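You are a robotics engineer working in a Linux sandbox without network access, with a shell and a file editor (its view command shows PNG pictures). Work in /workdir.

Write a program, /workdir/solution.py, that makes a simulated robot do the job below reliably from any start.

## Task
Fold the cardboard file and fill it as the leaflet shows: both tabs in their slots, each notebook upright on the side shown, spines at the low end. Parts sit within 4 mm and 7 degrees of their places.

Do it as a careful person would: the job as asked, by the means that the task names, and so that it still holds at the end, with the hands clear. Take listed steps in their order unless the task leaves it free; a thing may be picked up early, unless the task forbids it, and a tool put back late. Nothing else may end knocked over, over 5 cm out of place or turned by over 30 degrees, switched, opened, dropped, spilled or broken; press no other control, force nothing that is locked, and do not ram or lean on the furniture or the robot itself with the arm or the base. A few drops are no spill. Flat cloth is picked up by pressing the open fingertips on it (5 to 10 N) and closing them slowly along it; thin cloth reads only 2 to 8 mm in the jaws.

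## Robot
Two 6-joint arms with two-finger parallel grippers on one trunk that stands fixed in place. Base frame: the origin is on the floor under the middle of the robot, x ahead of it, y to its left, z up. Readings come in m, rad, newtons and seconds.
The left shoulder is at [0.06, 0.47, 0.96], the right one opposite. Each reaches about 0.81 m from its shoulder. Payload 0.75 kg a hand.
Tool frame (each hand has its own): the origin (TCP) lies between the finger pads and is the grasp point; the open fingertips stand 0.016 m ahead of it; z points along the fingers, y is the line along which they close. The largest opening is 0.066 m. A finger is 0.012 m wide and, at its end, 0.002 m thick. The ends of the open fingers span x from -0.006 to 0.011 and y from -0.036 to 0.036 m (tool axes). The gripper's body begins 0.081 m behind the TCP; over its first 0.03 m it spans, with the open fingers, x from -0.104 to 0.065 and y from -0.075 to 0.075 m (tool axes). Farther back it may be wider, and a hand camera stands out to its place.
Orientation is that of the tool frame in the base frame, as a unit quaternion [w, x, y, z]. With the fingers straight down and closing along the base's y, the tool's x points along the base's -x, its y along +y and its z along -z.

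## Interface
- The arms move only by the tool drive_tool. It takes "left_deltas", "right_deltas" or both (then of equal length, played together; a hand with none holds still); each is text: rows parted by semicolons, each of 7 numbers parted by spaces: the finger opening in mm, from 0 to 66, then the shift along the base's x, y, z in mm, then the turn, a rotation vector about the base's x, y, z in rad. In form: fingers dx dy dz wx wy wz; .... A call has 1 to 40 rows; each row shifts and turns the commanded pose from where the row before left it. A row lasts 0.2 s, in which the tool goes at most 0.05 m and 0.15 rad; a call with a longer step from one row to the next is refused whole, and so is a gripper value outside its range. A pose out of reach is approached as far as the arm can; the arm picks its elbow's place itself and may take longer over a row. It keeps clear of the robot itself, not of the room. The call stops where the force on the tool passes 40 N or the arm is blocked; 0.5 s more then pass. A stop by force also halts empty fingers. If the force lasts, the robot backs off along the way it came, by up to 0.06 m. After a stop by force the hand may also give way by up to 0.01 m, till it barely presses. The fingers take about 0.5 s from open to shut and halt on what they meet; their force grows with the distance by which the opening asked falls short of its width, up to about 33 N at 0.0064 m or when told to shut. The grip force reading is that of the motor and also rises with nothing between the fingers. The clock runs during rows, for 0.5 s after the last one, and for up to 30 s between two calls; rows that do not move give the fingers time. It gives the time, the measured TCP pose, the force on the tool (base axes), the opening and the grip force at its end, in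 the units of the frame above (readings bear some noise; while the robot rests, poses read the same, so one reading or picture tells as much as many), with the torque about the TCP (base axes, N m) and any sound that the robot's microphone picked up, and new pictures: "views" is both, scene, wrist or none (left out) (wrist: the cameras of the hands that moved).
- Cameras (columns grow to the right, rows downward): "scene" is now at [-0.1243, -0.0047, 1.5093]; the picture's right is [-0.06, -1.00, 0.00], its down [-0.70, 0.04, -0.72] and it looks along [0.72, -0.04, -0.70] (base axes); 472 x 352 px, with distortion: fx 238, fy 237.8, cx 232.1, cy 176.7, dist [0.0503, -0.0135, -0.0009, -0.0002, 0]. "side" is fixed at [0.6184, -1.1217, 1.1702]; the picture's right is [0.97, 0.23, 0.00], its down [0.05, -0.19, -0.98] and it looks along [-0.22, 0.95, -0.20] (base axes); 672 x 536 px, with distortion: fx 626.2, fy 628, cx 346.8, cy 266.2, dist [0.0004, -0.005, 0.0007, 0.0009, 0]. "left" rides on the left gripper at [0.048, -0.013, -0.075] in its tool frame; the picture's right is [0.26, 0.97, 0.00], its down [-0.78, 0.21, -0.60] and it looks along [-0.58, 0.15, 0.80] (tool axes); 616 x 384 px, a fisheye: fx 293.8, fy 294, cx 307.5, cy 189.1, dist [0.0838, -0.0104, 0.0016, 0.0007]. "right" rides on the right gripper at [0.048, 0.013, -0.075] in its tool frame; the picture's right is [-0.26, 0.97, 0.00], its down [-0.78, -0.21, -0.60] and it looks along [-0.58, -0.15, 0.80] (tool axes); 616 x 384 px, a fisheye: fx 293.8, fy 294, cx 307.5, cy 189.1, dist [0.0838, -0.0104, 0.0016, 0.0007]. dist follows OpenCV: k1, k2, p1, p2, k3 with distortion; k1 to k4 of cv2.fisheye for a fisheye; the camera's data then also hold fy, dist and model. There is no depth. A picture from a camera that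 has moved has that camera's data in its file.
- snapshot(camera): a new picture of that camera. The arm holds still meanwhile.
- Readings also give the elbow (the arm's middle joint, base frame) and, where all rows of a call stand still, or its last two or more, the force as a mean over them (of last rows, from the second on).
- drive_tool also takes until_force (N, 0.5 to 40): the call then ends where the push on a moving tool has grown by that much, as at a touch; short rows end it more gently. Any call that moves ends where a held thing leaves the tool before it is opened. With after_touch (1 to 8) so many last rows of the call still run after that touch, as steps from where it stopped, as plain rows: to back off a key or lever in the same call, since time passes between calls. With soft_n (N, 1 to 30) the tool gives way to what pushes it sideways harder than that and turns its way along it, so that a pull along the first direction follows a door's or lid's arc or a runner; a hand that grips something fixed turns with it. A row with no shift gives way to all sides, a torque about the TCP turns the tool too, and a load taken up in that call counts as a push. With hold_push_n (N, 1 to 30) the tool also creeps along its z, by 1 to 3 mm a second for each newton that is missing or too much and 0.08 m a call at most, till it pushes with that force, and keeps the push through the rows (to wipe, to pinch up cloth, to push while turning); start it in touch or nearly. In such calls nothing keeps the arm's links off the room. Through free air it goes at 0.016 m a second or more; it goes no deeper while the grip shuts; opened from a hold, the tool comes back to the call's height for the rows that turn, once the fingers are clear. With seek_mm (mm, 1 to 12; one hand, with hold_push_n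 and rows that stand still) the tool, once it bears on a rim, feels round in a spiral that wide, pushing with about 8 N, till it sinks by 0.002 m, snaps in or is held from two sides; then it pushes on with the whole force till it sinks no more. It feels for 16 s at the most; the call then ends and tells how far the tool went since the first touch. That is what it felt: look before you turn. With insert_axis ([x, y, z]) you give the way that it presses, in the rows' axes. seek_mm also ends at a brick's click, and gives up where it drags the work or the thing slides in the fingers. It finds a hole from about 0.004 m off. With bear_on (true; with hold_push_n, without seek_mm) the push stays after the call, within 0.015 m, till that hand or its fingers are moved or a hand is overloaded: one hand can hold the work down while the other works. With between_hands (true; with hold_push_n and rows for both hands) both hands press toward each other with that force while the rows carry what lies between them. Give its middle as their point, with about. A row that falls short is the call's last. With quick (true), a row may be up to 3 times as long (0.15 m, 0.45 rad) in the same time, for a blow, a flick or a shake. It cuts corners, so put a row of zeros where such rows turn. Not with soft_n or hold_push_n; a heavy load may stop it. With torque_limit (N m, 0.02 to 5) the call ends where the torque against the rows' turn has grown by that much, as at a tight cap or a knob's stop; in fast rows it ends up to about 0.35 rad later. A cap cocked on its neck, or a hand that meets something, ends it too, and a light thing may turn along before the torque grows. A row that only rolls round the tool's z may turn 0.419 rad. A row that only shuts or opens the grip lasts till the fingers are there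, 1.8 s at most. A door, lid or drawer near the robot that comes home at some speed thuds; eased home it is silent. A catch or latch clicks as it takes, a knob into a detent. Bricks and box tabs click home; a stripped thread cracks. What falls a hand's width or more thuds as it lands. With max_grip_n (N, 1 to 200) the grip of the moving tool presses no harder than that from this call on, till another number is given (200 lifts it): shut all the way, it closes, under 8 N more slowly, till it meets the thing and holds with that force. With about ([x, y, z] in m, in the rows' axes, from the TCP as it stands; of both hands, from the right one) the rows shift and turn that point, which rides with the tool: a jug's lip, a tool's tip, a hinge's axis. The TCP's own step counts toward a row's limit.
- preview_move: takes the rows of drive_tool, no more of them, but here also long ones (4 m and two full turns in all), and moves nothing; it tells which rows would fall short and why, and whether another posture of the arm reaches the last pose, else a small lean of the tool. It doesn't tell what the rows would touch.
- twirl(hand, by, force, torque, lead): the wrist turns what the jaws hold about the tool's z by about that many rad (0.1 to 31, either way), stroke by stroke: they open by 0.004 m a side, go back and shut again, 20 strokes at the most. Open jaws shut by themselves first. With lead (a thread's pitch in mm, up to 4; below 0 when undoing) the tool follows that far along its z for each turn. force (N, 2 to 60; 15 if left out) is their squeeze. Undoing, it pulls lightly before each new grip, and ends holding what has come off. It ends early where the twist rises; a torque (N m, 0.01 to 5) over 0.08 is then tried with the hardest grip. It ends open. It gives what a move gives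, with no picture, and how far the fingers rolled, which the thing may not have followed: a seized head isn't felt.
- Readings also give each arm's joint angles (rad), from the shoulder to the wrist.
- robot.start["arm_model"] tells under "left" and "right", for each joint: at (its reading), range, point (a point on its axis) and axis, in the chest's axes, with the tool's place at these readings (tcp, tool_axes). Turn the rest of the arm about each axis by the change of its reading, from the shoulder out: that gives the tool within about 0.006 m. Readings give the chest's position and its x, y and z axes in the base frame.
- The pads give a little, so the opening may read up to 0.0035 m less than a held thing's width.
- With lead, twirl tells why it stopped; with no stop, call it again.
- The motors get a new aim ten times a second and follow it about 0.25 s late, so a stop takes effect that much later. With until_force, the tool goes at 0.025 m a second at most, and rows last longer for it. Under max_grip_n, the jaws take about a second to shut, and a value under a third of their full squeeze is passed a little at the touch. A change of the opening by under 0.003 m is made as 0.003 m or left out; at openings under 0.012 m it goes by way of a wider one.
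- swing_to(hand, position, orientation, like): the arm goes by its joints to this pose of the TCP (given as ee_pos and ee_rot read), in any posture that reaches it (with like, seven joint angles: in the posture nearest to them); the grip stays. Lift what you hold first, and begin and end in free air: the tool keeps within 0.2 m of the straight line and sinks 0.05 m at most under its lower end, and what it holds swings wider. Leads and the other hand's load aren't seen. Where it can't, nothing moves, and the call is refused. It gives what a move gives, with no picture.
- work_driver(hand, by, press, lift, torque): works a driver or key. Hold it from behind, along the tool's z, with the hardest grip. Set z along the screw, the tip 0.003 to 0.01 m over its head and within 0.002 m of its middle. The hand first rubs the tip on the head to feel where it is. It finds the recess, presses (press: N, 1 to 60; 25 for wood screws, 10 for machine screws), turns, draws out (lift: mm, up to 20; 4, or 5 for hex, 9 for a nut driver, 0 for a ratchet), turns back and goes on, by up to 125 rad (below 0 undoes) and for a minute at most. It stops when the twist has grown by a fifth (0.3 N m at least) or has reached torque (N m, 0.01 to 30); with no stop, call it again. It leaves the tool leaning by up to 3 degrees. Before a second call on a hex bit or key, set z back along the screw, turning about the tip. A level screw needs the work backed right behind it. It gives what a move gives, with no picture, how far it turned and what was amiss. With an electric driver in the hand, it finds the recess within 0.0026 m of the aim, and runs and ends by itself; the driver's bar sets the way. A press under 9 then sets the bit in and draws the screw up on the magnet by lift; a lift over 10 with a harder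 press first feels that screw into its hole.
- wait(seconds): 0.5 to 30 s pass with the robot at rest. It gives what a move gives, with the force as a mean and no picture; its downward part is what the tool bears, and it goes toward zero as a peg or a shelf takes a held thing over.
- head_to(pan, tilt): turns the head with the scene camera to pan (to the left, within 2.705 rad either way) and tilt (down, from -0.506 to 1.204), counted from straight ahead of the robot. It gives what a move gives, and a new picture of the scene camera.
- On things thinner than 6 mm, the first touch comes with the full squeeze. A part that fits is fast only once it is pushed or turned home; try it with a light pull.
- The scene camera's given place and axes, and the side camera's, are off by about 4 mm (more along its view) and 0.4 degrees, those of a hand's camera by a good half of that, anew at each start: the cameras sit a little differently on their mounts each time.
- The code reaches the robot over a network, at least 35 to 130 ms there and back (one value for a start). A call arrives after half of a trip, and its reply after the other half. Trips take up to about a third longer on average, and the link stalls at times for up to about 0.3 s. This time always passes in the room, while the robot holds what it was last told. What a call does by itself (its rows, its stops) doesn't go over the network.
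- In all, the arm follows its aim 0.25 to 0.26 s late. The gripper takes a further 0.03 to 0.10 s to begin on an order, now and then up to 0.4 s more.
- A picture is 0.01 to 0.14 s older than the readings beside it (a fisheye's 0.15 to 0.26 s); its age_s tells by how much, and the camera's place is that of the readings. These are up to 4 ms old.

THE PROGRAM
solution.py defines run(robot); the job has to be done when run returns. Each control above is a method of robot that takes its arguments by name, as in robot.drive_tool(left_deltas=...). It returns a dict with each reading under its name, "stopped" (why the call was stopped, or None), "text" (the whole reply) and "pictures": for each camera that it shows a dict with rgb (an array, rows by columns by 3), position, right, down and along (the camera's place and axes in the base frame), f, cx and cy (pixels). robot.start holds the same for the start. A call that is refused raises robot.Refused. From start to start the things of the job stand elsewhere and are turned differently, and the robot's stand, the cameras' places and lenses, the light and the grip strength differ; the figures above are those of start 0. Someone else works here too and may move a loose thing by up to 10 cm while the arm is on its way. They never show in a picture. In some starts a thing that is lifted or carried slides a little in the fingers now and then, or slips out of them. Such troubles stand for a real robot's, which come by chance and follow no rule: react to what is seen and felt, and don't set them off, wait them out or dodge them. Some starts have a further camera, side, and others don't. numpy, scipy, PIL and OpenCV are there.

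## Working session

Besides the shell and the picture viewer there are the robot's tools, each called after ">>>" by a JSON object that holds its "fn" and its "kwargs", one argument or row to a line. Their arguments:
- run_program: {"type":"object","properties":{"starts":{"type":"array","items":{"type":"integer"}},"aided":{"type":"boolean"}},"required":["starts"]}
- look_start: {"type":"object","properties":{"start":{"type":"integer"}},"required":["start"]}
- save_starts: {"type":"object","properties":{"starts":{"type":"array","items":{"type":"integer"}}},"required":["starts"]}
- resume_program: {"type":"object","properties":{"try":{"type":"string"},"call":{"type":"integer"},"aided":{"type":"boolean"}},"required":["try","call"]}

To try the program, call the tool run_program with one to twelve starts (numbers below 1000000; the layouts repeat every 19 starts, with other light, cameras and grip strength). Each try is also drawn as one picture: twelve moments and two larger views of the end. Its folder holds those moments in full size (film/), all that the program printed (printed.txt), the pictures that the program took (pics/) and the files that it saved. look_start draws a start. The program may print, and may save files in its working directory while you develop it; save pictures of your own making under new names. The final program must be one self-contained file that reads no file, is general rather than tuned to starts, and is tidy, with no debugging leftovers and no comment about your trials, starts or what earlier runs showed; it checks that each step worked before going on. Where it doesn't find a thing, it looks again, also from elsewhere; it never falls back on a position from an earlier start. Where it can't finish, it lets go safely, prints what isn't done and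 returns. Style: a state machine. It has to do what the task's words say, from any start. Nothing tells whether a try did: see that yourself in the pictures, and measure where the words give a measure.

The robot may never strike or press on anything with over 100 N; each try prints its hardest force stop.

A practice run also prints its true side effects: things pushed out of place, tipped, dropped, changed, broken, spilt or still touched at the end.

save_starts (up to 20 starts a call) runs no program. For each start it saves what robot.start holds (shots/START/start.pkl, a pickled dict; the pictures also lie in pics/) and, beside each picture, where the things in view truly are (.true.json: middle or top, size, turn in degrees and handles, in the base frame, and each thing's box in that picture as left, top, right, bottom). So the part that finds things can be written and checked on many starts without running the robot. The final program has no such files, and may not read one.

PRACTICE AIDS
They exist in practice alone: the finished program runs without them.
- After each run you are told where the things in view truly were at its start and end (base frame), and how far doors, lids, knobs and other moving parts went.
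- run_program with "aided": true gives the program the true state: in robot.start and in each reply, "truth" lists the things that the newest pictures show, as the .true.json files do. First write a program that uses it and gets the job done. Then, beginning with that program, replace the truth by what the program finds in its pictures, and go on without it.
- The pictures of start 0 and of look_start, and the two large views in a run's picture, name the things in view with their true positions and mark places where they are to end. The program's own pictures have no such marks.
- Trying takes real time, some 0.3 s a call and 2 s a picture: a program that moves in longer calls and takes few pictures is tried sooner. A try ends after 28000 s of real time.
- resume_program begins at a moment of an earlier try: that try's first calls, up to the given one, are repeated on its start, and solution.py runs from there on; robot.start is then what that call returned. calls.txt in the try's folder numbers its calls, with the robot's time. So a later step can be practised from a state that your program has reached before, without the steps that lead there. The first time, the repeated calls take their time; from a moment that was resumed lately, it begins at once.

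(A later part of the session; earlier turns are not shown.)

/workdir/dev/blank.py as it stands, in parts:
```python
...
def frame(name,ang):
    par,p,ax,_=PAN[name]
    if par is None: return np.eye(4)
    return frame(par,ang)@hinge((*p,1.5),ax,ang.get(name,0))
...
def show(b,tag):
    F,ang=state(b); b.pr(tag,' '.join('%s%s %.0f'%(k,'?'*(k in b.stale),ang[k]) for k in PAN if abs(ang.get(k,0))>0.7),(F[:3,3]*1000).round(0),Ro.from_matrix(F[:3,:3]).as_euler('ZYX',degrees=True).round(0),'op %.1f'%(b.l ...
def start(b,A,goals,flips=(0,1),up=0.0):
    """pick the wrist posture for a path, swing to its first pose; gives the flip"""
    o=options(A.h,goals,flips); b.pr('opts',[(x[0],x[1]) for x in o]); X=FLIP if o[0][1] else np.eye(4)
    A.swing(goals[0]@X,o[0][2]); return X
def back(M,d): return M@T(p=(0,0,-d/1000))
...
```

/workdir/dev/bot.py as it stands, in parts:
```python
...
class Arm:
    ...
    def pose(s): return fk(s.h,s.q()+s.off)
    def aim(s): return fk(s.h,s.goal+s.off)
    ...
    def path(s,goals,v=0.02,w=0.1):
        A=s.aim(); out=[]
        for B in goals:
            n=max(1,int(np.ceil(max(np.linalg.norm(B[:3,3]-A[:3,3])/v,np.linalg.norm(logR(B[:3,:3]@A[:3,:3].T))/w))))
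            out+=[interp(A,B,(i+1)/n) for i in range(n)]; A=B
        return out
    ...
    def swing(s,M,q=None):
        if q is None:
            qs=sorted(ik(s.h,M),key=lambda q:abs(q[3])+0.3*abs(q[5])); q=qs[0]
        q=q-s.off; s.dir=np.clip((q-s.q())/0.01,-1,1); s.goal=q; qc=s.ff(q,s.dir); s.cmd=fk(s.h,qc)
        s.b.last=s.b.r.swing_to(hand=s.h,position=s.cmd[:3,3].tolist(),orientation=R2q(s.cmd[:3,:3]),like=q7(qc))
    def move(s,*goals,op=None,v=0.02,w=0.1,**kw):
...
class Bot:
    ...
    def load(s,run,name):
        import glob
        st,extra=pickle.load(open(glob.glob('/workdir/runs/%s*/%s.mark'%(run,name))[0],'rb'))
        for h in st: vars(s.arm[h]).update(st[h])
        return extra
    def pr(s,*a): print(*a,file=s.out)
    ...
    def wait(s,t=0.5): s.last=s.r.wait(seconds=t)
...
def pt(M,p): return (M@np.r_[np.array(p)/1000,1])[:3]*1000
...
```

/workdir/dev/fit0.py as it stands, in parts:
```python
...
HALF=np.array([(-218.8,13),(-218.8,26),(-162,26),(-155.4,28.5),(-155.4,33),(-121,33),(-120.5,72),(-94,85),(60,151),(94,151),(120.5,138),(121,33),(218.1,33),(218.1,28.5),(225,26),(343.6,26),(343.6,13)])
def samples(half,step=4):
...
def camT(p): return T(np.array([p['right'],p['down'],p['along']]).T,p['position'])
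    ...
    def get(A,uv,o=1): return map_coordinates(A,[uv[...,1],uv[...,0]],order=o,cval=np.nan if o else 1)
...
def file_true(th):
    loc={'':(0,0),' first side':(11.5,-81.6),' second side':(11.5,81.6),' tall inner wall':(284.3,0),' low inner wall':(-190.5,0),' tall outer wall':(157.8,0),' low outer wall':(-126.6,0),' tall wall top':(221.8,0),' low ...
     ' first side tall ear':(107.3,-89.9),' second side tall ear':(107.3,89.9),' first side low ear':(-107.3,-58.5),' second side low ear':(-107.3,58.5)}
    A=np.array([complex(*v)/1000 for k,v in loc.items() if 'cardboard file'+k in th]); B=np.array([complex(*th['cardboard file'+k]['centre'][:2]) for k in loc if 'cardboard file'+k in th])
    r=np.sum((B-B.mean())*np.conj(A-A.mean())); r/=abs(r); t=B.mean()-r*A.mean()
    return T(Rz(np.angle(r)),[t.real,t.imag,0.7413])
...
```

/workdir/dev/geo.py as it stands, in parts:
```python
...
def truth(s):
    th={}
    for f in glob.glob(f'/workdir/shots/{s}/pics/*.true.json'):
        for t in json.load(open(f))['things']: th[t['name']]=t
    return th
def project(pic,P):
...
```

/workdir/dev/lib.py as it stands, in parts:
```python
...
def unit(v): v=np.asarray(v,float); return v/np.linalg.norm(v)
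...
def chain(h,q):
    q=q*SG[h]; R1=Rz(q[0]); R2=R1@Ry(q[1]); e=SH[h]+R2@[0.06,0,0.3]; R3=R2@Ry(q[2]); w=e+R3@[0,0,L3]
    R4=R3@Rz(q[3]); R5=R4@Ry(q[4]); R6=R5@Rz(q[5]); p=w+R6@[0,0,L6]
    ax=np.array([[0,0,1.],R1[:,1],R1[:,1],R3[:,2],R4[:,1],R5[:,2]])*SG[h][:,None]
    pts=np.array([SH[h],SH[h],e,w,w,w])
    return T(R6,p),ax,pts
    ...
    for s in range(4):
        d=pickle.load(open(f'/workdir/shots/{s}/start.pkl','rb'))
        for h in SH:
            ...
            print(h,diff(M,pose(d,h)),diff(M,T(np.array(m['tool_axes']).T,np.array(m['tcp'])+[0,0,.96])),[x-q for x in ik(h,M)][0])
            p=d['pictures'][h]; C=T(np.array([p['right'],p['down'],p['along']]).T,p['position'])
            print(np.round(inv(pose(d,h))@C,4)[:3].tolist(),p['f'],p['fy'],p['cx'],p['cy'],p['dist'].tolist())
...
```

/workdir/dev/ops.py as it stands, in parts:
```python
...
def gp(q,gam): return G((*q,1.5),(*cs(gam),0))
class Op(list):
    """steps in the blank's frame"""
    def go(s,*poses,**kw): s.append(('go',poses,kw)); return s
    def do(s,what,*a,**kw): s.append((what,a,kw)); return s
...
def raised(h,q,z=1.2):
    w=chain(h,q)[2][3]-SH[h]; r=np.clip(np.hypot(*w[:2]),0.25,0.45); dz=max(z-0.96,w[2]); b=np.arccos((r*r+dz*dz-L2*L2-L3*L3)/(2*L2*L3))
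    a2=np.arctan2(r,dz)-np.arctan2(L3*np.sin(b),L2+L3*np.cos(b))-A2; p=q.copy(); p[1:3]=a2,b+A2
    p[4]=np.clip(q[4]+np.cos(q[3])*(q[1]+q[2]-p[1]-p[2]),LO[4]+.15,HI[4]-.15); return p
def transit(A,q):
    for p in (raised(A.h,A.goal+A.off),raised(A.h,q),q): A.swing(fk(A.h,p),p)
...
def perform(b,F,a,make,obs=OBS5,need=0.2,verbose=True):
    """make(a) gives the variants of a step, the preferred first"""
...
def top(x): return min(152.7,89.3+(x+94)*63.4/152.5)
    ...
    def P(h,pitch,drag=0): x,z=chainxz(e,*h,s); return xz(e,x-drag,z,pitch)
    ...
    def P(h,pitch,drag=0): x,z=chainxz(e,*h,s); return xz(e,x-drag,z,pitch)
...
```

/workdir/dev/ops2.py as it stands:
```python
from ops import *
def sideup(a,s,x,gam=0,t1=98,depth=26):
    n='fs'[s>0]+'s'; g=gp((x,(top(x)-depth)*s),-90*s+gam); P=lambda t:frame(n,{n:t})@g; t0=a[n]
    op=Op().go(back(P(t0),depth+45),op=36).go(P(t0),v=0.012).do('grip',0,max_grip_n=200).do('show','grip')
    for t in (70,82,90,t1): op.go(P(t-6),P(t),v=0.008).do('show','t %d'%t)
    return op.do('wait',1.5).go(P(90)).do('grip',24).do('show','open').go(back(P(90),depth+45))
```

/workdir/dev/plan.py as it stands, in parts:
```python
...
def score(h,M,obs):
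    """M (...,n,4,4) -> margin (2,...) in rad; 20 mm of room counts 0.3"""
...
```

View /workdir/dev/a.png

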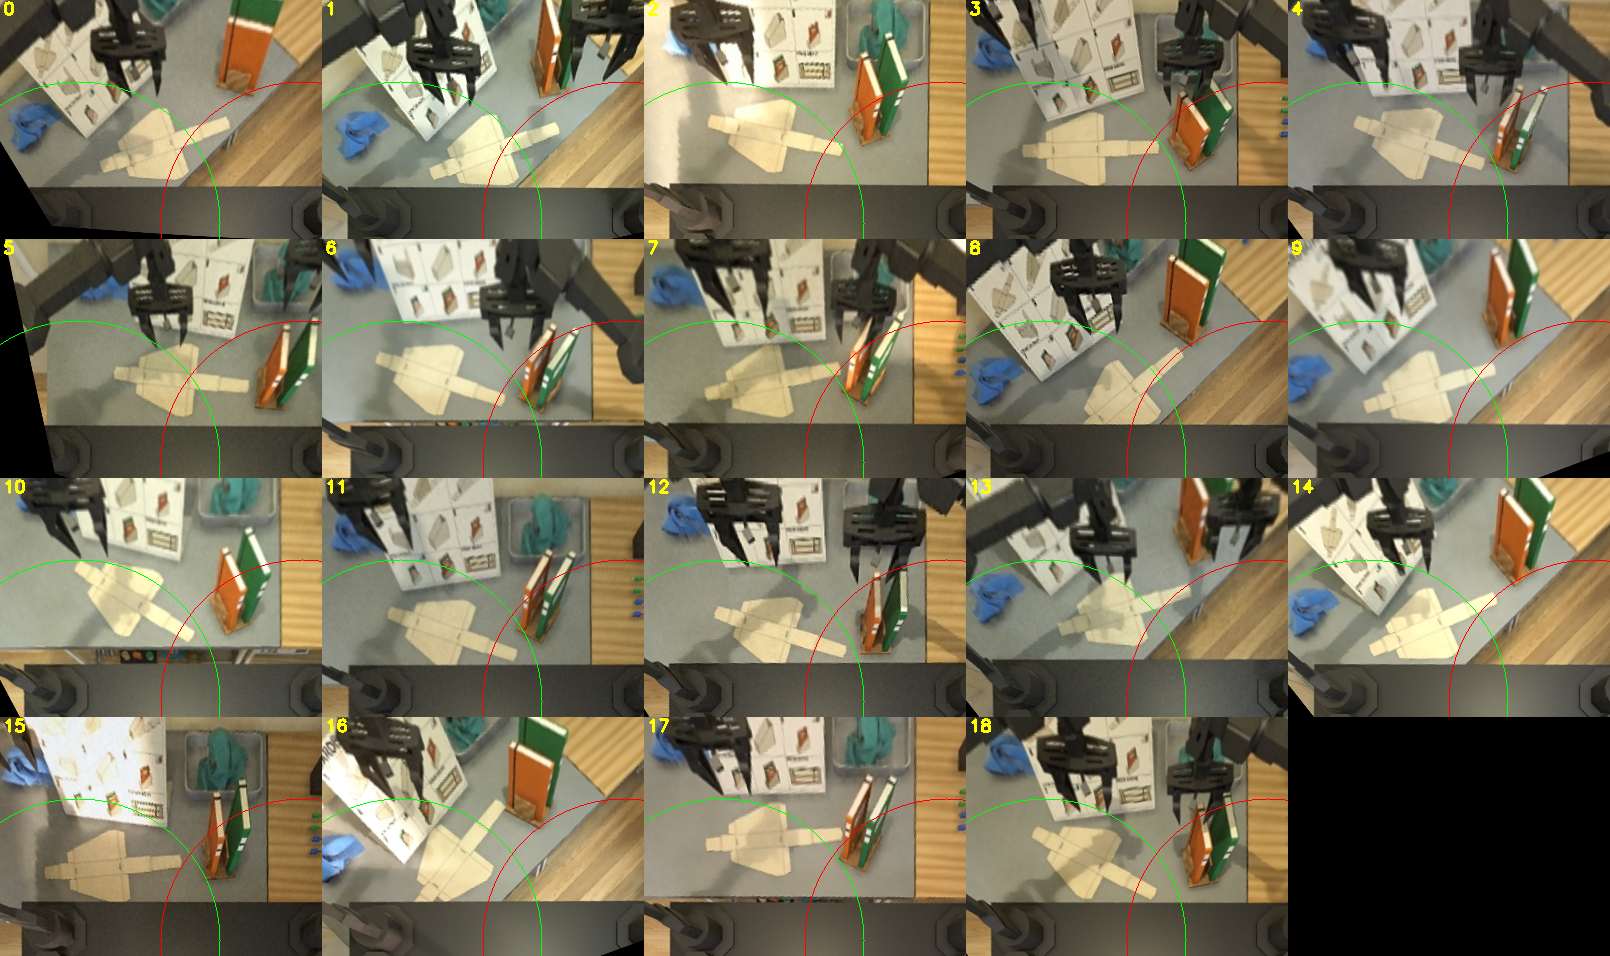

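```bash
cd /workdir; cat > dev/leaf.py <<'E'
import sys; sys.path.insert(0,'/workdir/dev')
from geo import *
from lib import *
for s in range(19):
    th=truth(s); print(s,th.get('file leaflet',{}).get('centre'),th.get('file leaflet',{}).get('yaw'),th.get('file leaflet',{}).get('size'),[k for k in th if not k.startswith('cardboard')], th.get('notebook rack',{}).get('centre'),th.get('notebook rack',{}).get('yaw'))
E
python3 dev/leaf.py; python3 - <<'E'
import sys; sys.path.insert(0,'/workdir/dev')
from geo import *
ims=[]
for s in range(19):
    d=pickle.load(open(f'/workdir/shots/{s}/start.pkl','rb')); p=d['pictures']['scene']
    k=0.002; xs=np.arange(0.92,0.42,-k); ys=np.arange(0.45,-0.15,-k); X,Y=np.meshgrid(xs,ys,indexing='ij')
    uv=project(p,np.stack([X,Y,X*0+0.76],-1)).astype(np.float32); im=cv2.remap(p['rgb'][...,::-1].copy(),uv[...,0],uv[...,1],cv2.INTER_CUBIC)
    cv2.putText(im,str(s),(3,14),0,0.55,(0,255,255),2); ims.append(im)
ims.append(ims[0]*0)
cv2.imwrite('/workdir/dev/a.png',np.vstack([np.hstack(ims[i:i+5]) for i in range(0,20,5)]))
E
```

```text
0 [0.635, 0.355, 0.873] -46.0 [0.42, 0.193, 0.265] ['orange notebook', 'green notebook', 'file leaflet'] None None
1 [0.626, 0.277, 0.873] -44.0 [0.42, 0.193, 0.265] ['orange notebook', 'green notebook', 'file leaflet'] None None
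2 None None None ['orange notebook', 'green notebook', 'blue plug', 'green plug'] None None
3 [0.64, 0.282, 0.873] -72.0 [0.42, 0.193, 0.265] ['orange notebook', 'green notebook', 'notebook rack', 'file leaflet'] [0.381, -0.14, 0.775] -56.0
4 None None None ['orange notebook', 'green notebook', 'notebook rack'] [0.364, -0.143, 0.775] -115.0
5 None None None ['orange notebook', 'green notebook', 'notebook rack'] [0.374, -0.331, 0.775] -95.0
6 None None None ['orange notebook', 'green notebook', 'notebook rack'] [0.37, -0.118, 0.775] -124.0
7 [0.647, 0.248, 0.873] -85.0 [0.42, 0.193, 0.265] ['orange notebook', 'green notebook', 'notebook rack', 'file leaflet'] [0.395, -0.128, 0.775] -120.0
8 [0.599, 0.359, 0.873] -54.0 [0.42, 0.193, 0.265] ['orange notebook', 'green notebook', 'file leaflet'] None None
9 [0.636, 0.4, 0.873] -46.0 [0.42, 0.193, 0.265] ['orange notebook', 'green notebook', 'file leaflet'] None None
10 None None None ['orange notebook', 'green notebook', 'blue plug', 'green plug'] None None
11 [0.662, 0.267, 0.873] -81.0 [0.42, 0.193, 0.265] ['orange notebook', 'green notebook', 'blue plug', 'green plug', 'file leaflet'] None None
12 None None None ['orange notebook', 'green notebook', 'notebook rack'] [0.339, -0.174, 0.775] -89.0
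13 None None None ['orange notebook', 'green notebook', 'notebook rack'] [0.701, -0.157, 0.775] -66.0
14 [0.645, 0.373, 0.873] -36.0 [0.42, 0.193, 0.265] ['orange notebook', 'green notebook', 'file leaflet'] None None
15 [0.653, 0.28, 0.873] -97.0 [0.42, 0.193, 0.265] ['orange notebook', 'green notebook', 'blue plug', 'green plug', 'file leaflet'] None None
16 [0.601, 0.394, 0.873] -40.0 [0.42, 0.193, 0.265] ['orange notebook', 'green notebook', 'file leaflet'] None None
17 None None None ['orange notebook', 'green notebook', 'blue plug', 'green plug'] None None
18 [0.681, 0.222, 0.873] -83.0 [0.42, 0.193, 0.265] ['orange notebook', 'green notebook', 'notebook rack', 'file leaflet'] [0.374, -0.186, 0.775] -79.0
```

View /workdir/dev/a.png

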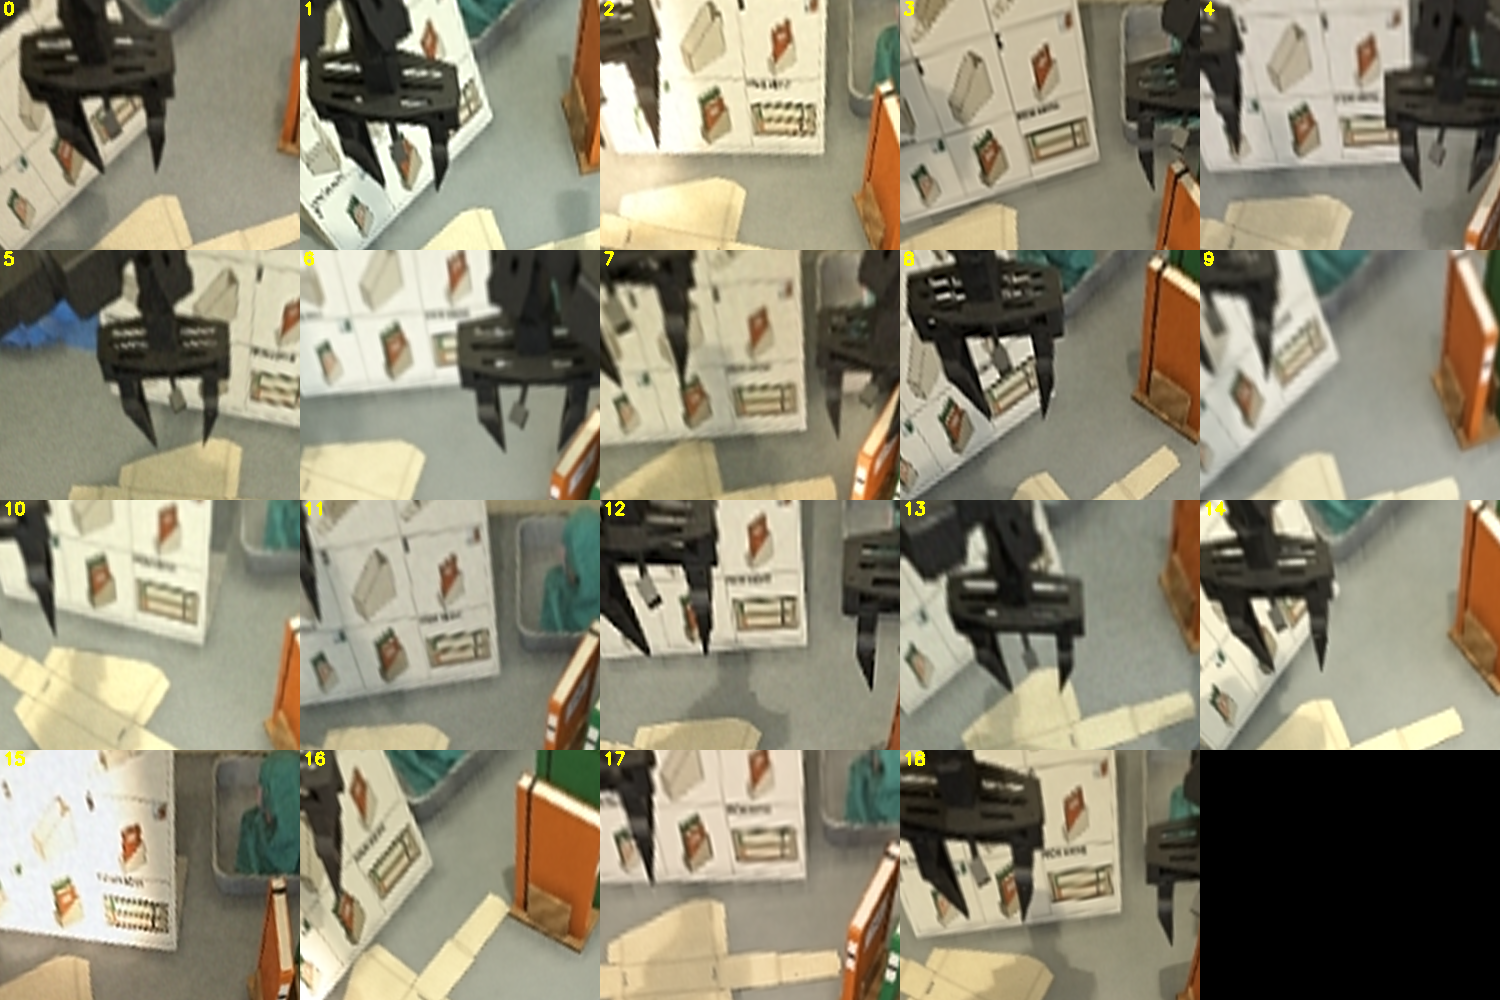

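```bash
cd /workdir; cat > solution.py <<'E'
import sys; sys.path.insert(0,'/workdir/dev')
from ops2 import *
def hold(a,s,x,gam,secs,t1=106,depth=26,cyc=1):
    n='fs'[s>0]+'s'; g=gp((x,(top(x)-depth)*s),-90*s+gam); P=lambda t:frame(n,{n:t})@g; t0=a[n]
    op=Op().go(back(P(t0),depth+45),op=36).go(P(t0),v=0.012).do('grip',0,max_grip_n=200)
    for i in range(cyc): op.go(*[P(t) for t in np.linspace(t0,t1,4)]); op.go(P(75),P(t0)) if i<cyc-1 else 0
    op.do('show','held')
    for t in secs: op.do('wait',t)
    return op.go(P(90),P(75),P(65)).do('grip',36).do('show','open').go(back(P(60),depth+45))
def run(robot):
    b=Bot(robot,OFF5); L,R=b.L,b.R
    F,a=show(b,'begin')
    for secs,cyc in (([10],1),([30,30],1),([1],4)):
        F,a=perform(b,F,a,lambda a:[hold(a,1,x,g,secs,cyc=cyc) for x in (20,50,-10) for g in (0,25,-25,45,-45)],need=0.06)
        b.wait(20); F,a=show(b,'later')
E
```

```text
(no output)
```

>>> {"fn": "resume_program", "kwargs": {
  "try": "053_start5",
  "call": 199,
  "aided": true
}}

```text
start 5: the program ran to its end; ended at 531 s after 69 calls; force stops 0; side effects: none; picture: runs/067_start5/film.png
truly, at the start (base frame, m): cardboard file middle [0.419, 0.108, 0.741], turned -96.0 degrees; orange notebook middle [0.377, -0.295, 0.842], turned -5.0 degrees; green notebook middle [0.371, -0.367, 0.855], turned -5.0 degrees; cardboard file first side middle [0.337, 0.104, 0.741], turned to -0.0 degrees (shut 90.0, open 0.0); cardboard file first side tall ear middle [0.319, 0.01, 0.741], turned to 0.0 degrees (shut 90.0, open 0.0); cardboard file tall outer wall middle [0.403, -0.049, 0.741], turned to 0.0 degrees (shut 90.0, open 0.0); notebook rack middle [0.374, -0.331, 0.775], turned -95.0 degrees; cardboard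 file second side middle [0.499, 0.088, 0.741], turned to -0.0 degrees (shut 90.0, open 0.0); cardboard file first side low ear middle [0.372, 0.22, 0.741], turned to 0.0 degrees (shut 90.0, open 0.0); cardboard file second side tall ear middle [0.498, -0.008, 0.741], turned to 0.0 degrees (shut 90.0, open 0.0); cardboard file tall wall top middle [0.397, -0.113, 0.741], turned to -0.0 degrees (shut 90.0, open 0.0); cardboard file low outer wall middle [0.432, 0.234, 0.741], turned to 0.0 degrees (shut 90.0, open 0.0); cardboard file tall inner wall middle [0.391, -0.175, 0.741], turned to -0.0 degrees (shut 90.0, open 0.0); cardboard file second side low ear middle [0.488, 0.209, 0.741], turned to 0.0 degrees (shut 90.0, open 0.0); cardboard file low wall top middle [0.435, 0.266, 0.741], turned to -0.0 degrees (shut 90.0, open 0.0); cardboard file low inner wall middle [0.438, 0.297, 0.741], turned to -0.0 degrees (shut 90.0, open 0.0)
truly, at the end (base frame, m): cardboard file middle [0.364, 0.299, 0.741], turned -99.0 degrees; orange notebook middle [0.377, -0.295, 0.842], turned -5.0 degrees; green notebook middle [0.371, -0.367, 0.855], turned -5.0 degrees; cardboard file second side middle [0.422, 0.279, 0.782], turned to 55.0 degrees (shut 90.0, open 0.0); cardboard file second side low ear middle [0.415, 0.391, 0.771], turned to 71.1 degrees (shut 90.0, open 0.0); cardboard file second side tall ear middle [0.403, 0.194, 0.797], turned to 72.1 degrees (shut 90.0, open 0.0); cardboard file first side low ear middle [0.34, 0.402, 0.77], turned to 69.9 degrees (shut 90.0, open 0.0); cardboard file first side middle [0.3, 0.297, 0.78], turned to 50.1 degrees (shut 90.0, open 0.0); cardboard file low outer wall middle [0.384, 0.424, 0.742], turned to 0.2 degrees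 (shut 90.0, open 0.0); cardboard file first side tall ear middle [0.291, 0.212, 0.795], turned to 75.1 degrees (shut 90.0, open 0.0); cardboard file low wall top middle [0.388, 0.456, 0.742], turned to 0.2 degrees (shut 90.0, open 0.0); cardboard file low inner wall middle [0.393, 0.487, 0.742], turned to 0.6 degrees (shut 90.0, open 0.0); cardboard file tall outer wall middle [0.34, 0.143, 0.741], turned to -0.0 degrees (shut 90.0, open 0.0); notebook rack middle [0.374, -0.331, 0.775], turned -95.0 degrees; cardboard file tall wall top middle [0.33, 0.08, 0.742], turned to 0.0 degrees (shut 90.0, open 0.0); cardboard file tall inner wall middle [0.321, 0.018, 0.742], turned to 0.0 degrees (shut 90.0, open 0.0)
truly, parts that move: cardboard file first side turns from 90 (shut) to 0 (open) degrees: -0 at the start, -0 to 95.5 on the way, 50.1 at the end; cardboard file first side tall ear turns from 90 (shut) to 0 (open) degrees: 0 at the start, 0 to 134.7 on the way, 75.1 at the end; cardboard file tall outer wall turns from 90 (shut) to 0 (open) degrees: 0 at the start, -1.8 to 1.5 on the way, -0 at the end; cardboard file second side turns from 90 (shut) to 0 (open) degrees: -0 at the start, -0.1 to 95.5 on the way, 55 at the end; cardboard file first side low ear turns from 90 (shut) to 0 (open) degrees: 0 at the start, 0 to 134.8 on the way, 69.9 at the end; cardboard file second side tall ear turns from 90 (shut) to 0 (open) degrees: 0 at the start, 0 to 135.6 on the way, 72.1 at the end; cardboard file tall wall top turns from 90 (shut) to 0 (open) degrees: -0 at the start, -0.3 to 0.4 on the way, 0 at the end; cardboard file low outer wall turns from 90 (shut) to 0 (open) degrees: 0 at the start, 0 to 1.8 on the way, 0.2 at the end
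```

```bash
cd /workdir; dev/o | sed "s/'//g" | grep -v tip
```

```text
/workdir/runs/067_start5
begin fs 52 fste 75 fsle 70 ss 50 sste 76 ssle 75 liw 1 [460. 271. 740.] [-100.    0.    0.] op 23.8 [-0.1  0.1 -4.1]
move -0.25 -> [   0.36    0.3  -100.  ] 0.40 385
margin 0.56 0 0
done fs 51 fste 75 fsle 70 ss 50 sste 76 ssle 75 [362. 299. 740.] [-99.   0.  -0.] op 66.0 [-0.7  0.4 -3.7]
variant 1
margin 0.32 0 0
  held fs 51 fste 75 fsle 70 ss 95 sste 76 ssle 75 [360. 301. 744.] [-99.  -0.   8.] op 2.0 [ 5.7 -3.8  6.5]
  open fs 51 fste 75 fsle 70 ss 55 sste 75 ssle 74 [363. 300. 740.] [-99.   0.  -0.] op 35.7 [-5.5  2.1  2. ]
done fs 51 fste 75 fsle 70 ss 55 sste 75 ssle 74 [363. 300. 740.] [-99.   0.   0.] op 35.7 [-9.3  2.4 -0.4]
later fs 51 fste 75 fsle 70 ss 55 sste 75 ssle 74 [363. 300. 740.] [-99.   0.   0.] op 35.7 [-3.6  1.1  0.4]
variant 1
margin 0.45 0 0
  held fs 51 fste 75 fsle 70 ss 95 sste 75 ssle 74 [362. 301. 744.] [-99.  -0.   8.] op 2.0 [ 5.7 -3.8  8.2]
  open fs 51 fste 75 fsle 70 ss 55 sste 72 ssle 72 [365. 301. 740.] [-99.   0.   0.] op 35.7 [-6.5  1.6  0.4]
done fs 51 fste 75 fsle 70 ss 55 sste 72 ssle 72 [365. 301. 740.] [-99.   0.   0.] op 35.7 [-10.1   2.1   0.3]
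later fs 51 fste 75 fsle 70 ss 55 sste 72 ssle 72 [365. 301. 740.] [-99.   0.   0.] op 35.7 [-2.8  0.5  1.2]
variant 1
margin 0.45 0 0
  held fs 50 fste 75 fsle 70 ss 96 sste 72 ssle 71 [362. 300. 744.] [-99.   0.   7.] op 2.0 [ 6.1 -3.1  7. ]
  open fs 50 fste 75 fsle 70 ss 55 sste 72 ssle 71 [364. 299. 740.] [-99.   0.  -0.] op 35.7 [-8.5  1.5  0.2]
done fs 50 fste 75 fsle 70 ss 55 sste 72 ssle 71 [364. 299. 740.] [-99.   0.  -0.] op 35.7 [-9.4  2.6 -0.3]
later fs 50 fste 75 fsle 70 ss 55 sste 72 ssle 71 [364. 299. 740.] [-99.   0.  -0.] op 35.7 [-3.9  1.6  0.7]
```

```bash
cd /workdir; python3 - <<'E'
import sys; sys.path.insert(0,'/workdir/dev')
from lib import *
for s in range(19):
    d=pickle.load(open(f'/workdir/shots/{s}/start.pkl','rb'))
    print(s,np.round(d['left_ee_pos'],2),np.round(d['right_ee_pos'],2),np.round(d['head pan, tilt'],2),np.round(d['chest position'],3),np.round(d['pictures']['scene']['position'],2),d['pictures']['scene']['rgb'].shape,round(d['pictures']['scene']['f']),d['pictures']['left']['rgb'].shape,round(d['pictures']['left']['f']))
E
cat dev/an4.py
```

```text
0 [0.33 0.13 1.05] [ 0.32 -0.72  1.02] [-0.06  0.77] [ 0.   -0.    0.96] [-0.12 -0.    1.51] (352, 472, 3) 238 (384, 616, 3) 294
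1 [0.32 0.15 1.03] [ 0.31 -0.17  1.11] [0.2  0.85] [-0.    0.    0.96] [-0.13  0.02  1.5 ] (352, 472, 3) 216 (384, 616, 3) 294
2 [0.34 0.25 1.05] [ 0.37 -0.66  1.01] [0.26 1.03] [-0.   -0.    0.96] [-0.14  0.02  1.49] (352, 472, 3) 214 (384, 616, 3) 294
3 [0.42 0.34 1.06] [ 0.35 -0.06  0.99] [0.29 0.93] [0.   0.   0.96] [-0.14  0.02  1.5 ] (352, 472, 3) 206 (384, 616, 3) 294
4 [0.34 0.25 1.06] [ 0.35 -0.04  0.99] [-0.05  0.83] [-0.   -0.    0.96] [-0.13 -0.    1.5 ] (352, 472, 3) 184 (384, 616, 3) 294
5 [0.35 0.06 0.99] [ 0.39 -0.28  1.04] [-0.32  0.97] [ 0.   -0.    0.96] [-0.14 -0.02  1.49] (352, 472, 3) 216 (384, 616, 3) 294
6 [0.43 0.38 1.08] [ 0.29 -0.01  1.05] [0.16 0.91] [-0.    0.    0.96] [-0.13  0.01  1.5 ] (352, 472, 3) 220 (384, 616, 3) 294
7 [0.3  0.19 1.1 ] [ 0.35 -0.06  0.99] [0.32 0.88] [0.   0.   0.96] [-0.13  0.02  1.5 ] (352, 472, 3) 192 (384, 616, 3) 294
8 [0.33 0.14 1.04] [ 0.33 -0.71  1.06] [0.22 0.94] [ 0.   -0.    0.96] [-0.13  0.02  1.5 ] (352, 472, 3) 211 (384, 616, 3) 294
9 [0.37 0.25 1.05] [ 0.37 -0.67  1.  ] [0.35 0.78] [-0.    0.    0.96] [-0.13  0.03  1.51] (352, 472, 3) 178 (384, 616, 3) 294
10 [0.35 0.23 1.06] [ 0.35 -0.69  0.98] [-0.04  0.99] [0.   0.   0.96] [-0.14 -0.    1.49] (352, 472, 3) 211 (384, 616, 3) 294
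11 [0.38 0.3  1.05] [ 0.38 -0.65  1.04] [0.3 1. ] [-0.    0.    0.96] [-0.14  0.02  1.49] (352, 472, 3) 211 (384, 616, 3) 294
12 [0.31 0.17 1.07] [ 0.27 -0.1   1.07] [-0.04  0.94] [0.   0.   0.96] [-0.13 -0.    1.5 ] (352, 472, 3) 188 (384, 616, 3) 294
13 [0.33 0.13 0.99] [ 0.37 -0.19  1.02] [-0.04  0.78] [0.   0.   0.96] [-0.12 -0.    1.51] (352, 472, 3) 178 (384, 616, 3) 294
14 [0.38 0.17 0.99] [ 0.35 -0.69  1.02] [0.04 0.82] [0.   0.   0.96] [-0.13  0.    1.51] (352, 472, 3) 216 (384, 616, 3) 294
15 [0.4  0.41 1.06] [ 0.39 -0.63  1.04] [0.34 1.02] [-0.    0.    0.96] [-0.14  0.02  1.49] (352, 472, 3) 213 (384, 616, 3) 294
16 [0.33 0.26 1.06] [ 0.37 -0.66  1.06] [0.34 0.92] [ 0.   -0.    0.96] [-0.14  0.02  1.5 ] (352, 472, 3) 221 (384, 616, 3) 294
17 [0.34 0.24 1.08] [ 0.37 -0.65  1.03] [0.15 0.84] [0.   0.   0.96] [-0.13  0.01  1.5 ] (352, 472, 3) 186 (384, 616, 3) 294
18 [0.32 0.16 1.05] [ 0.34 -0.1   0.99] [0.19 0.99] [-0.    0.    0.96] [-0.14  0.01  1.49] (352, 472, 3) 239 (384, 616, 3) 294
import sys; sys.path.insert(0,'/workdir/dev')
from bot import *
from scipy.optimize import least_squares
for run in ['004_start5','004_start13','004_start17']:
    data=pickle.load(open(f'runs/{run}/servo.pkl','rb'))
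    for i,(h,A,B,r,w) in enumerate(data):
        if r['stopped']: data=data[:i]; break
    tx=set(l for d in data for l in d[3]['text'].split('\n') if ':' not in l or len(l)>70); print(list(tx)[:3])
    for hh in SH:
      for key in (3,4):
        rows=[]
        for d in data:
            h,A,B,r,w=d
            if h!=hh: continue
            q=q6(w[h+'_joint angles']); qc=near(h,B,q); qp=near(h,interp(B,A,0.1),q)
            if qc is None or qp is None: continue
            qm=near(h,pose(d[key],h),q)
            rows.append((qc-qm,qc-qp,torque(h,q),np.linalg.inv(jac(h,qc)),B[:3,:3]))
        E,D,G,Ji,R=map(np.array,zip(*rows)); K=abs(D)>0.008
        def res(x):
            Ec=E+np.einsum('nij,nj->ni',Ji,np.c_[np.tile(x[:3],(len(E),1)),R@x[3:6]])
            return ((Ec-x[6:12]*G-np.sign(D)*(x[12:18]+x[18:24]*abs(G)))*K)
        s=least_squares(lambda x:np.r_[res(x).ravel()*1000,x[6:12]*30,x[18:24]*[100,100,100,100,100,100]],np.zeros(24),loss='soft_l1',f_scale=2)
        x=s.x*1000; print(run,hh,key,'off',x[:6],'\n   g',x[6:12],'f',x[12:18],'fg',x[18:],'rms',np.sqrt((res(s.x)**2).sum(0)/K.sum(0))*1000)
```

View /workdir/runs/066_start5/film.png

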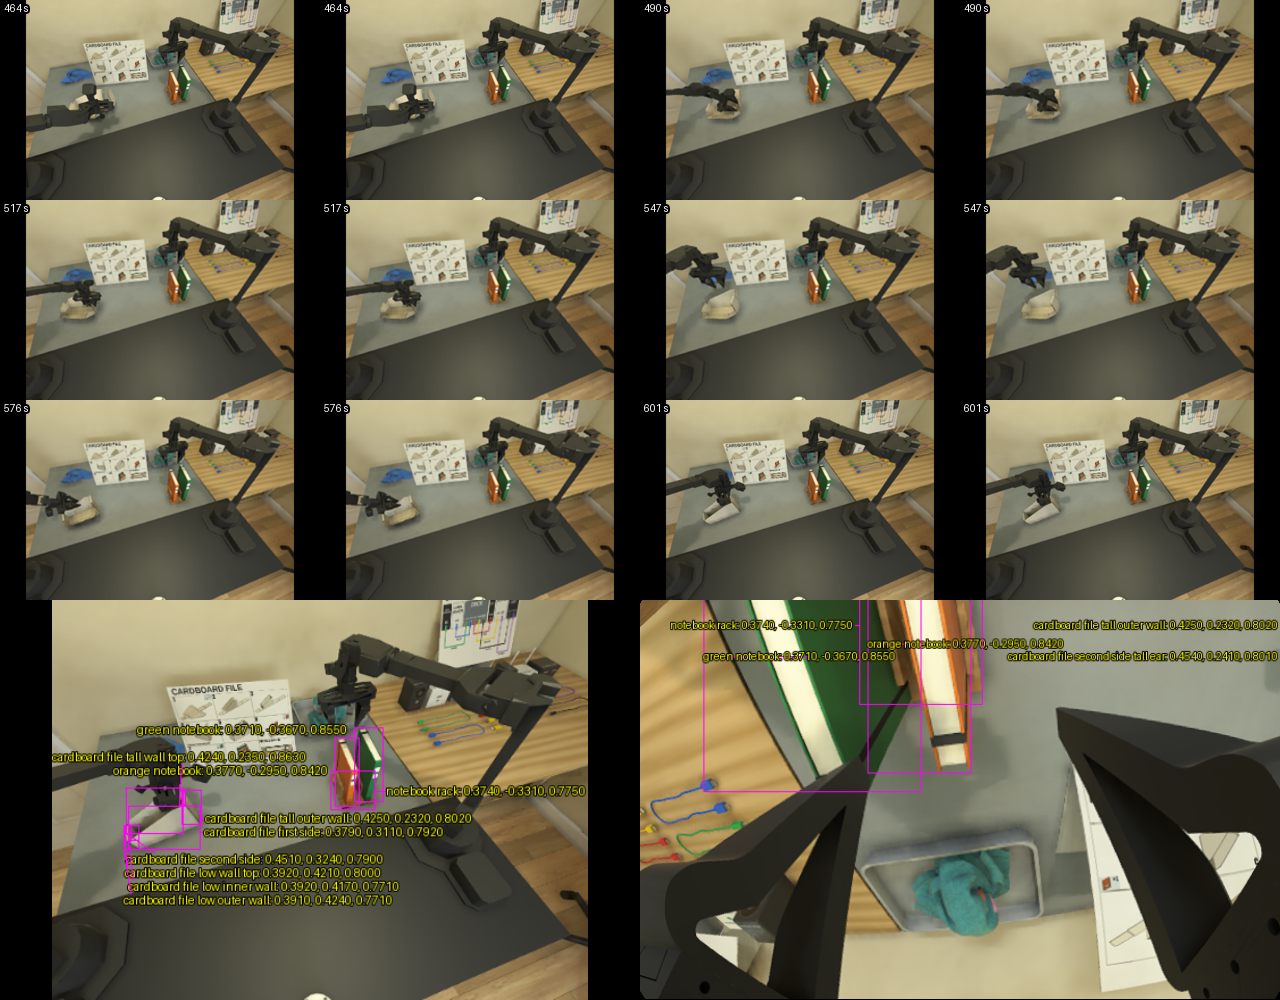

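```bash
cd /workdir; python3 - <<'E'
import sys; sys.path.insert(0,'/workdir/dev')
from geo import *
out=[]
for h in ('left','right'):
    A=np.array([pickle.load(open(f'/workdir/shots/{s}/start.pkl','rb'))['pictures'][h]['rgb'] for s in range(19)])
    m=(A.max(-1)<70).mean(0); im=np.dstack([m*255]*3).astype(np.uint8)
    for x in range(0,616,50): cv2.line(im,(x,0),(x,384),(0,120,0),1); cv2.putText(im,str(x),(x,12),0,0.4,(0,255,255),1)
    for y in range(0,384,50): cv2.line(im,(0,y),(616,y),(0,120,0),1)
    out.append(np.vstack([im,A[12][...,::-1]]))
cv2.imwrite('dev/a.png',np.hstack(out))
E
```

```text
(no output)
```

View /workdir/dev/a.png

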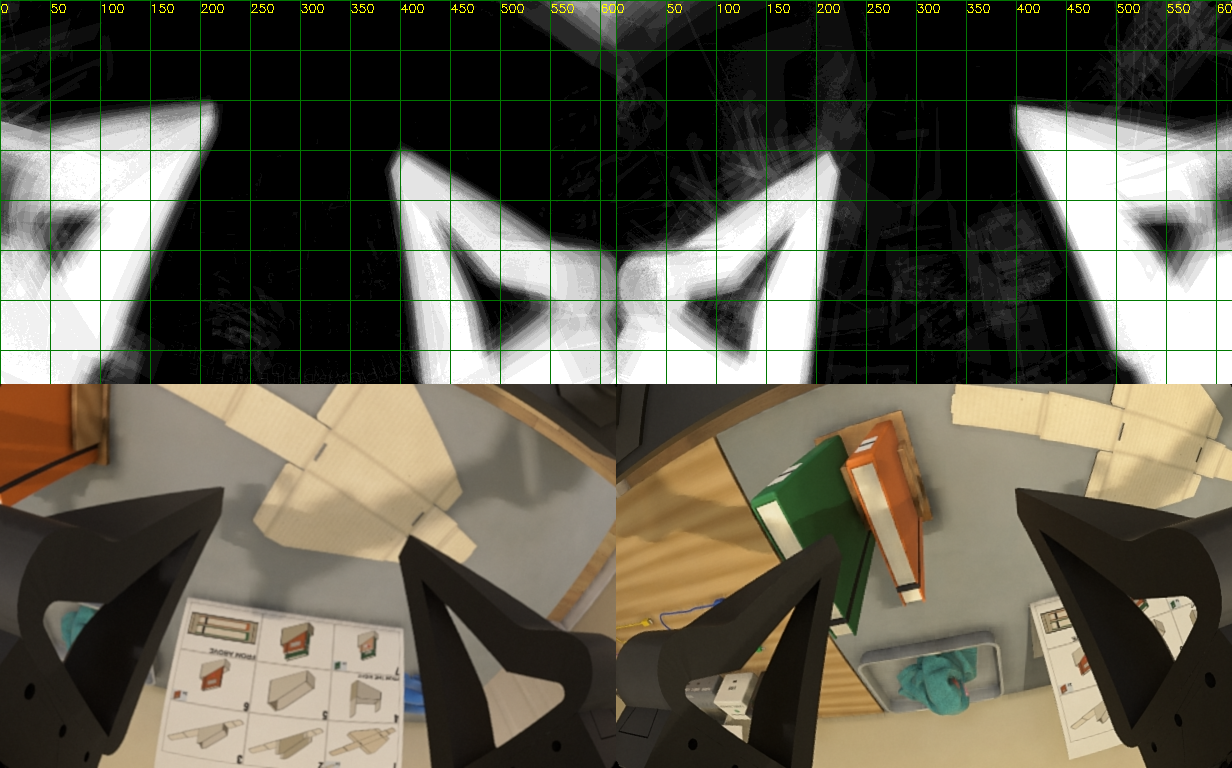

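```bash
cd /workdir; cat > dev/views.py <<'E'
from ops2 import *
from geo import project
import cv2
from fit0 import file_true, samples, HALF
MASK=np.ones((384,616),np.uint8)
cv2.fillPoly(MASK,[np.array([(0,112),(222,90),(226,130),(125,384),(0,384)]),np.array([(380,165),(398,138),(505,212),(616,245),(616,384),(410,384)])],0)
MASKS={'left':MASK,'right':MASK[:,::-1]}
def obstacles(th):
    t=th.get('file leaflet',dict(centre=(.68,.25,.873),yaw=-85))
    obs=[(T(Rz(np.radians(t['yaw']))@Rx(np.radians(-28)),t['centre']),np.array([.21,.015,.15]))]
    for n in ('orange notebook','green notebook'):
        t=th[n]; obs.append((T(Rz(np.radians(t['yaw'])),t['centre']),np.array(t['size'])/2+[.005,.015,0]))
    return obs
def candidates(h,pic,mount,target,obs,rng,n=4000,dist=(.28,.38),zmin=0.86):
    R=Ro.from_rotvec(np.c_[rng.uniform(-.9,.9,(n,2)),np.zeros(n)])*Ro.from_matrix(DOWN)*Ro.from_rotvec(np.c_[np.zeros((n,2)),rng.uniform(-np.pi,np.pi,n)])
    M=np.tile(np.eye(4),(n,1,1)); M[:,:3,:3]=R.as_matrix(); ray=M[:,:3,:3]@(mount[:3,:3]@unit([0,-.2,1]))
    M[:,:3,3]=target-ray*rng.uniform(*dist,(n,1))-M[:,:3,:3]@mount[:3,3]
    m,t,q=score(h,M[:,None],obs); k=m.argmax(0); i=np.arange(n); ok=(m.max(0)>0.3)&(M[:,2,3]>zmin)&(ray[:,2]<-0.72)&(t>0.09)
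    return M[ok],q[k,i,0][ok]
def choose(h,pic,mount,P,Ms,qs,n):
    infos=[]
    for M,q in zip(Ms,qs):
        C=M@mount; p=dict(pic,position=C[:3,3],right=C[:3,0],down=C[:3,1],along=C[:3,2]); uv=project(p,P).round().astype(int)
        ok=(uv>=0).all(1)&(uv<[616,384]).all(1); ok[ok]=MASKS[h][uv[ok,1],uv[ok,0]]>0
        _,ax,pts=chain(h,q); c=P.mean(0)
        J=np.hstack([np.vstack([np.cross(ax,c-pts).T,ax.T]),np.vstack([C[:3,:3],np.zeros((3,3))]),np.vstack([np.cross(C[:3,:3].T,c-C[:3,3]).T,C[:3,:3]]),np.eye(6)[:,[0,1,5]]])
        W=np.diag([1e3]*3+[300]*3)@J*max(ok.mean()-0.35,0); infos.append(W.T@W)
    H=np.diag(1/np.array([.04]*6+[.002]*3+[.004]*3+[.02]*3)**2); out=[]
    for i in range(n):
        k=int(np.argmax([np.linalg.slogdet(H+I)[1] if j not in out else -1e9 for j,I in enumerate(infos)])); out.append(k); H=H+infos[k]
    return sorted(out,key=lambda k:qs[k][5]+qs[k][3])
def park(A):
    q=raised(A.h,A.goal+A.off,1.3); A.swing(fk(A.h,q),q); q=raised(A.h,np.array([0,-.3,1.5,0,1.3,0]),1.3); q[4]=np.pi-q[1]-q[2]-.4; A.swing(fk(A.h,q),q)
E
cat > solution.py <<'E'
import sys; sys.path.insert(0,'/workdir/dev')
from views import *
def run(robot):
    b=Bot(robot); D=dict(start=robot.start,views=[]); rng=np.random.default_rng(0); th={t['name']:t for t in robot.start['truth']}
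    try:
        for A in (b.L,b.R): A.move(up(A.aim(),max(10,1100-1000*A.aim()[2,3]))); park(A)
        r=robot.head_to(pan=0.15,tilt=0.95); D['scene']=r; th.update({t['name']:t for t in r['truth']}); D['truth']=th
        F=file_true(th); obs=obstacles(th); P=samples(HALF,12)[0]@F[:3,:3].T+F[:3,3]
        for A,n,x,dist in ((b.L,10,0,(.28,.38)),(b.R,6,100,(.3,.5))):
            h=A.h; pic=robot.start['pictures'][h]; mount=inv(pose(robot.start,h))@camT(pic)
            Ms,qs=candidates(h,pic,mount,pt(F,(x,0,0))/1000,obs,rng,dist=dist); b.pr(h,len(Ms))
            todo=[('cal',qs[k]) for k in choose(h,pic,mount,P,Ms[:300],qs[:300],n)]
            if h=='right':
                c=(np.array(th['orange notebook']['centre'])+th['green notebook']['centre'])/2+[0,0,.06]
                Ms,qs=candidates(h,pic,mount,c,obs,rng,dist=(.25,.32),zmin=1.02); b.pr('books',len(Ms))
                todo+=[('books',q) for q in qs[:2]]
            for tag,q in todo:
                try: transit(A,q)
                except robot.Refused as e: b.pr('refused',e); continue
                b.wait(0.5); r=robot.snapshot(camera=h); D['views'].append((tag,h,A.q(),A.dir.copy(),r['pictures'][h],b.last[h+'_opening']))
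            park(A)
    finally:
        D['start']={k:v for k,v in D['start'].items()}; pickle.dump(D,open('survey.pkl','wb'))
E
python3 -c "
import sys; sys.path.insert(0,'dev')
from views import *
from geo import truth
for s in (0,5,10,16):
    d=pickle.load(open(f'shots/{s}/start.pkl','rb')); th=truth(s); F=file_true(th); obs=obstacles(th); P=samples(HALF,12)[0]@F[:3,:3].T+F[:3,3]; rng=np.random.default_rng(0)
    for h,n,x,dist in (('left',10,0,(.28,.38)),('right',6,100,(.3,.5))):
        pic=d['pictures'][h]; mount=inv(pose(d,h))@camT(pic); t=time.time()
        Ms,qs=candidates(h,pic,mount,pt(F,(x,0,0))/1000,obs,rng,dist=dist); k=choose(h,pic,mount,P,Ms[:300],qs[:300],n); print(s,h,len(Ms),time.time()-t)
        if s==5: print(np.c_[qs[k],Ms[k][:,:3,3]])
    c=(np.array(th['orange notebook']['centre'])+th['green notebook']['centre'])/2+[0,0,.06]
    print(len(candidates(h,pic,mount,c,obs,rng,dist=(.25,.32),zmin=1.02)[0]))
"
```

```text
Traceback (most recent call last):
  File "<string>", line 9, in <module>
    Ms,qs=candidates(h,pic,mount,pt(F,(x,0,0))/1000,obs,rng,dist=dist); k=choose(h,pic,mount,P,Ms[:300],qs[:300],n); print(s,h,len(Ms),time.time()-t)
          ~~~~~~~~~~^^^^^^^^^^^^^^^^^^^^^^^^^^^^^^^^^^^^^^^^^^^^^^^^^^
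  File "/workdir/dev/views.py", line 18, in candidates
    m,t,q=score(h,M[:,None],obs); k=m.argmax(0); i=np.arange(n); ok=(m.max(0)>0.3)&(M[:,2,3]>zmin)&(ray[:,2]<-0.72)&(t>0.09)
          ~~~~~^^^^^^^^^^^^^^^^^
  File "/workdir/dev/plan.py", line 19, in score
    m=np.where(abs(np.diff(q,axis=-2)).max((-1,-2))>1.0,-1,m)
               ~~~~~~~~~~~~~~~~~~~~~~~~~~~^^^^^^^^^
ValueError: zero-size array to reduction operation maximum which has no identity
```

```bash
cd /workdir; sed -i 's/abs(np.diff(q,axis=-2)).max((-1,-2))>1.0/abs(np.diff(q,axis=-2)).max((-1,-2),initial=0)>1.0/' dev/plan.py
python3 -c "
import sys; sys.path.insert(0,'dev')
from views import *
from geo import truth
for s in (0,5,10,16):
    d=pickle.load(open(f'shots/{s}/start.pkl','rb')); th=truth(s); F=file_true(th); obs=obstacles(th); P=samples(HALF,12)[0]@F[:3,:3].T+F[:3,3]; rng=np.random.default_rng(0)
    for h,n,x,dist in (('left',10,0,(.28,.38)),('right',6,100,(.3,.5))):
        pic=d['pictures'][h]; mount=inv(pose(d,h))@camT(pic); t=time.time()
        Ms,qs=candidates(h,pic,mount,pt(F,(x,0,0))/1000,obs,rng,dist=dist); k=choose(h,pic,mount,P,Ms[:300],qs[:300],n); print(s,h,len(Ms),time.time()-t)
        if s==5: print(np.c_[qs[k],Ms[k][:,:3,3]])
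    c=(np.array(th['orange notebook']['centre'])+th['green notebook']['centre'])/2+[0,0,.06]
    print(len(candidates(h,pic,mount,c,obs,rng,dist=(.25,.32),zmin=1.02)[0]))
"
```

```text
0 left 1257 0.20108675956726074
0 right 464 0.17331981658935547
243
5 left 947 0.18051671981811523
[[ 1.37  0.73  0.95 -0.79  1.55 -2.67  0.31 -0.02  0.97]
 [ 1.13 -0.21  2.36 -1.19  0.46 -2.09  0.3   0.16  0.98]
 [ 0.25  0.77  0.82 -2.53 -1.56 -0.35  0.56  0.22  0.97]
 [ 0.36  0.06  2.14 -2.22 -0.53 -0.5   0.43  0.25  0.93]
 [ 1.47  0.44  1.62 -0.76  1.55 -0.08  0.24  0.1   0.94]
 [ 1.32  0.68  1.13 -0.58  1.79 -0.02  0.27  0.06  0.94]
 [ 0.48  0.29  1.43  0.23  1.54 -0.79  0.41  0.24  0.99]
 [ 0.2   0.19  2.12  1.03  1.09 -0.3   0.37  0.25  0.91]
 [ 0.16  0.84  0.91  0.93  1.67  1.68  0.54  0.23  0.95]
 [ 0.43 -0.08  2.4   1.5   0.32  1.99  0.39  0.25  0.93]]
5 right 606 0.17000699043273926
[[ 1.53 -0.39  2.54 -1.63  0.66 -1.7   0.2  -0.15  1.01]
 [ 0.39  0.51  1.14 -2.43 -1.25 -0.6   0.52 -0.15  1.02]
 [ 1.58  0.57  0.99 -0.72  1.91 -0.42  0.18 -0.02  1.04]
 [ 0.39  0.04  1.65  0.55  1.51 -0.42  0.36 -0.24  1.05]
 [ 1.45 -0.1   1.94  2.2  -0.84  0.81  0.23 -0.06  1.06]
 [ 0.41  0.58  0.81  0.59  1.46  2.74  0.53 -0.14  1.08]]
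1200
10 left 1036 0.17694950103759766
10 right 173 0.11238694190979004
849
16 left 1379 0.26863932609558105
16 right 191 0.17544198036193848
189
```

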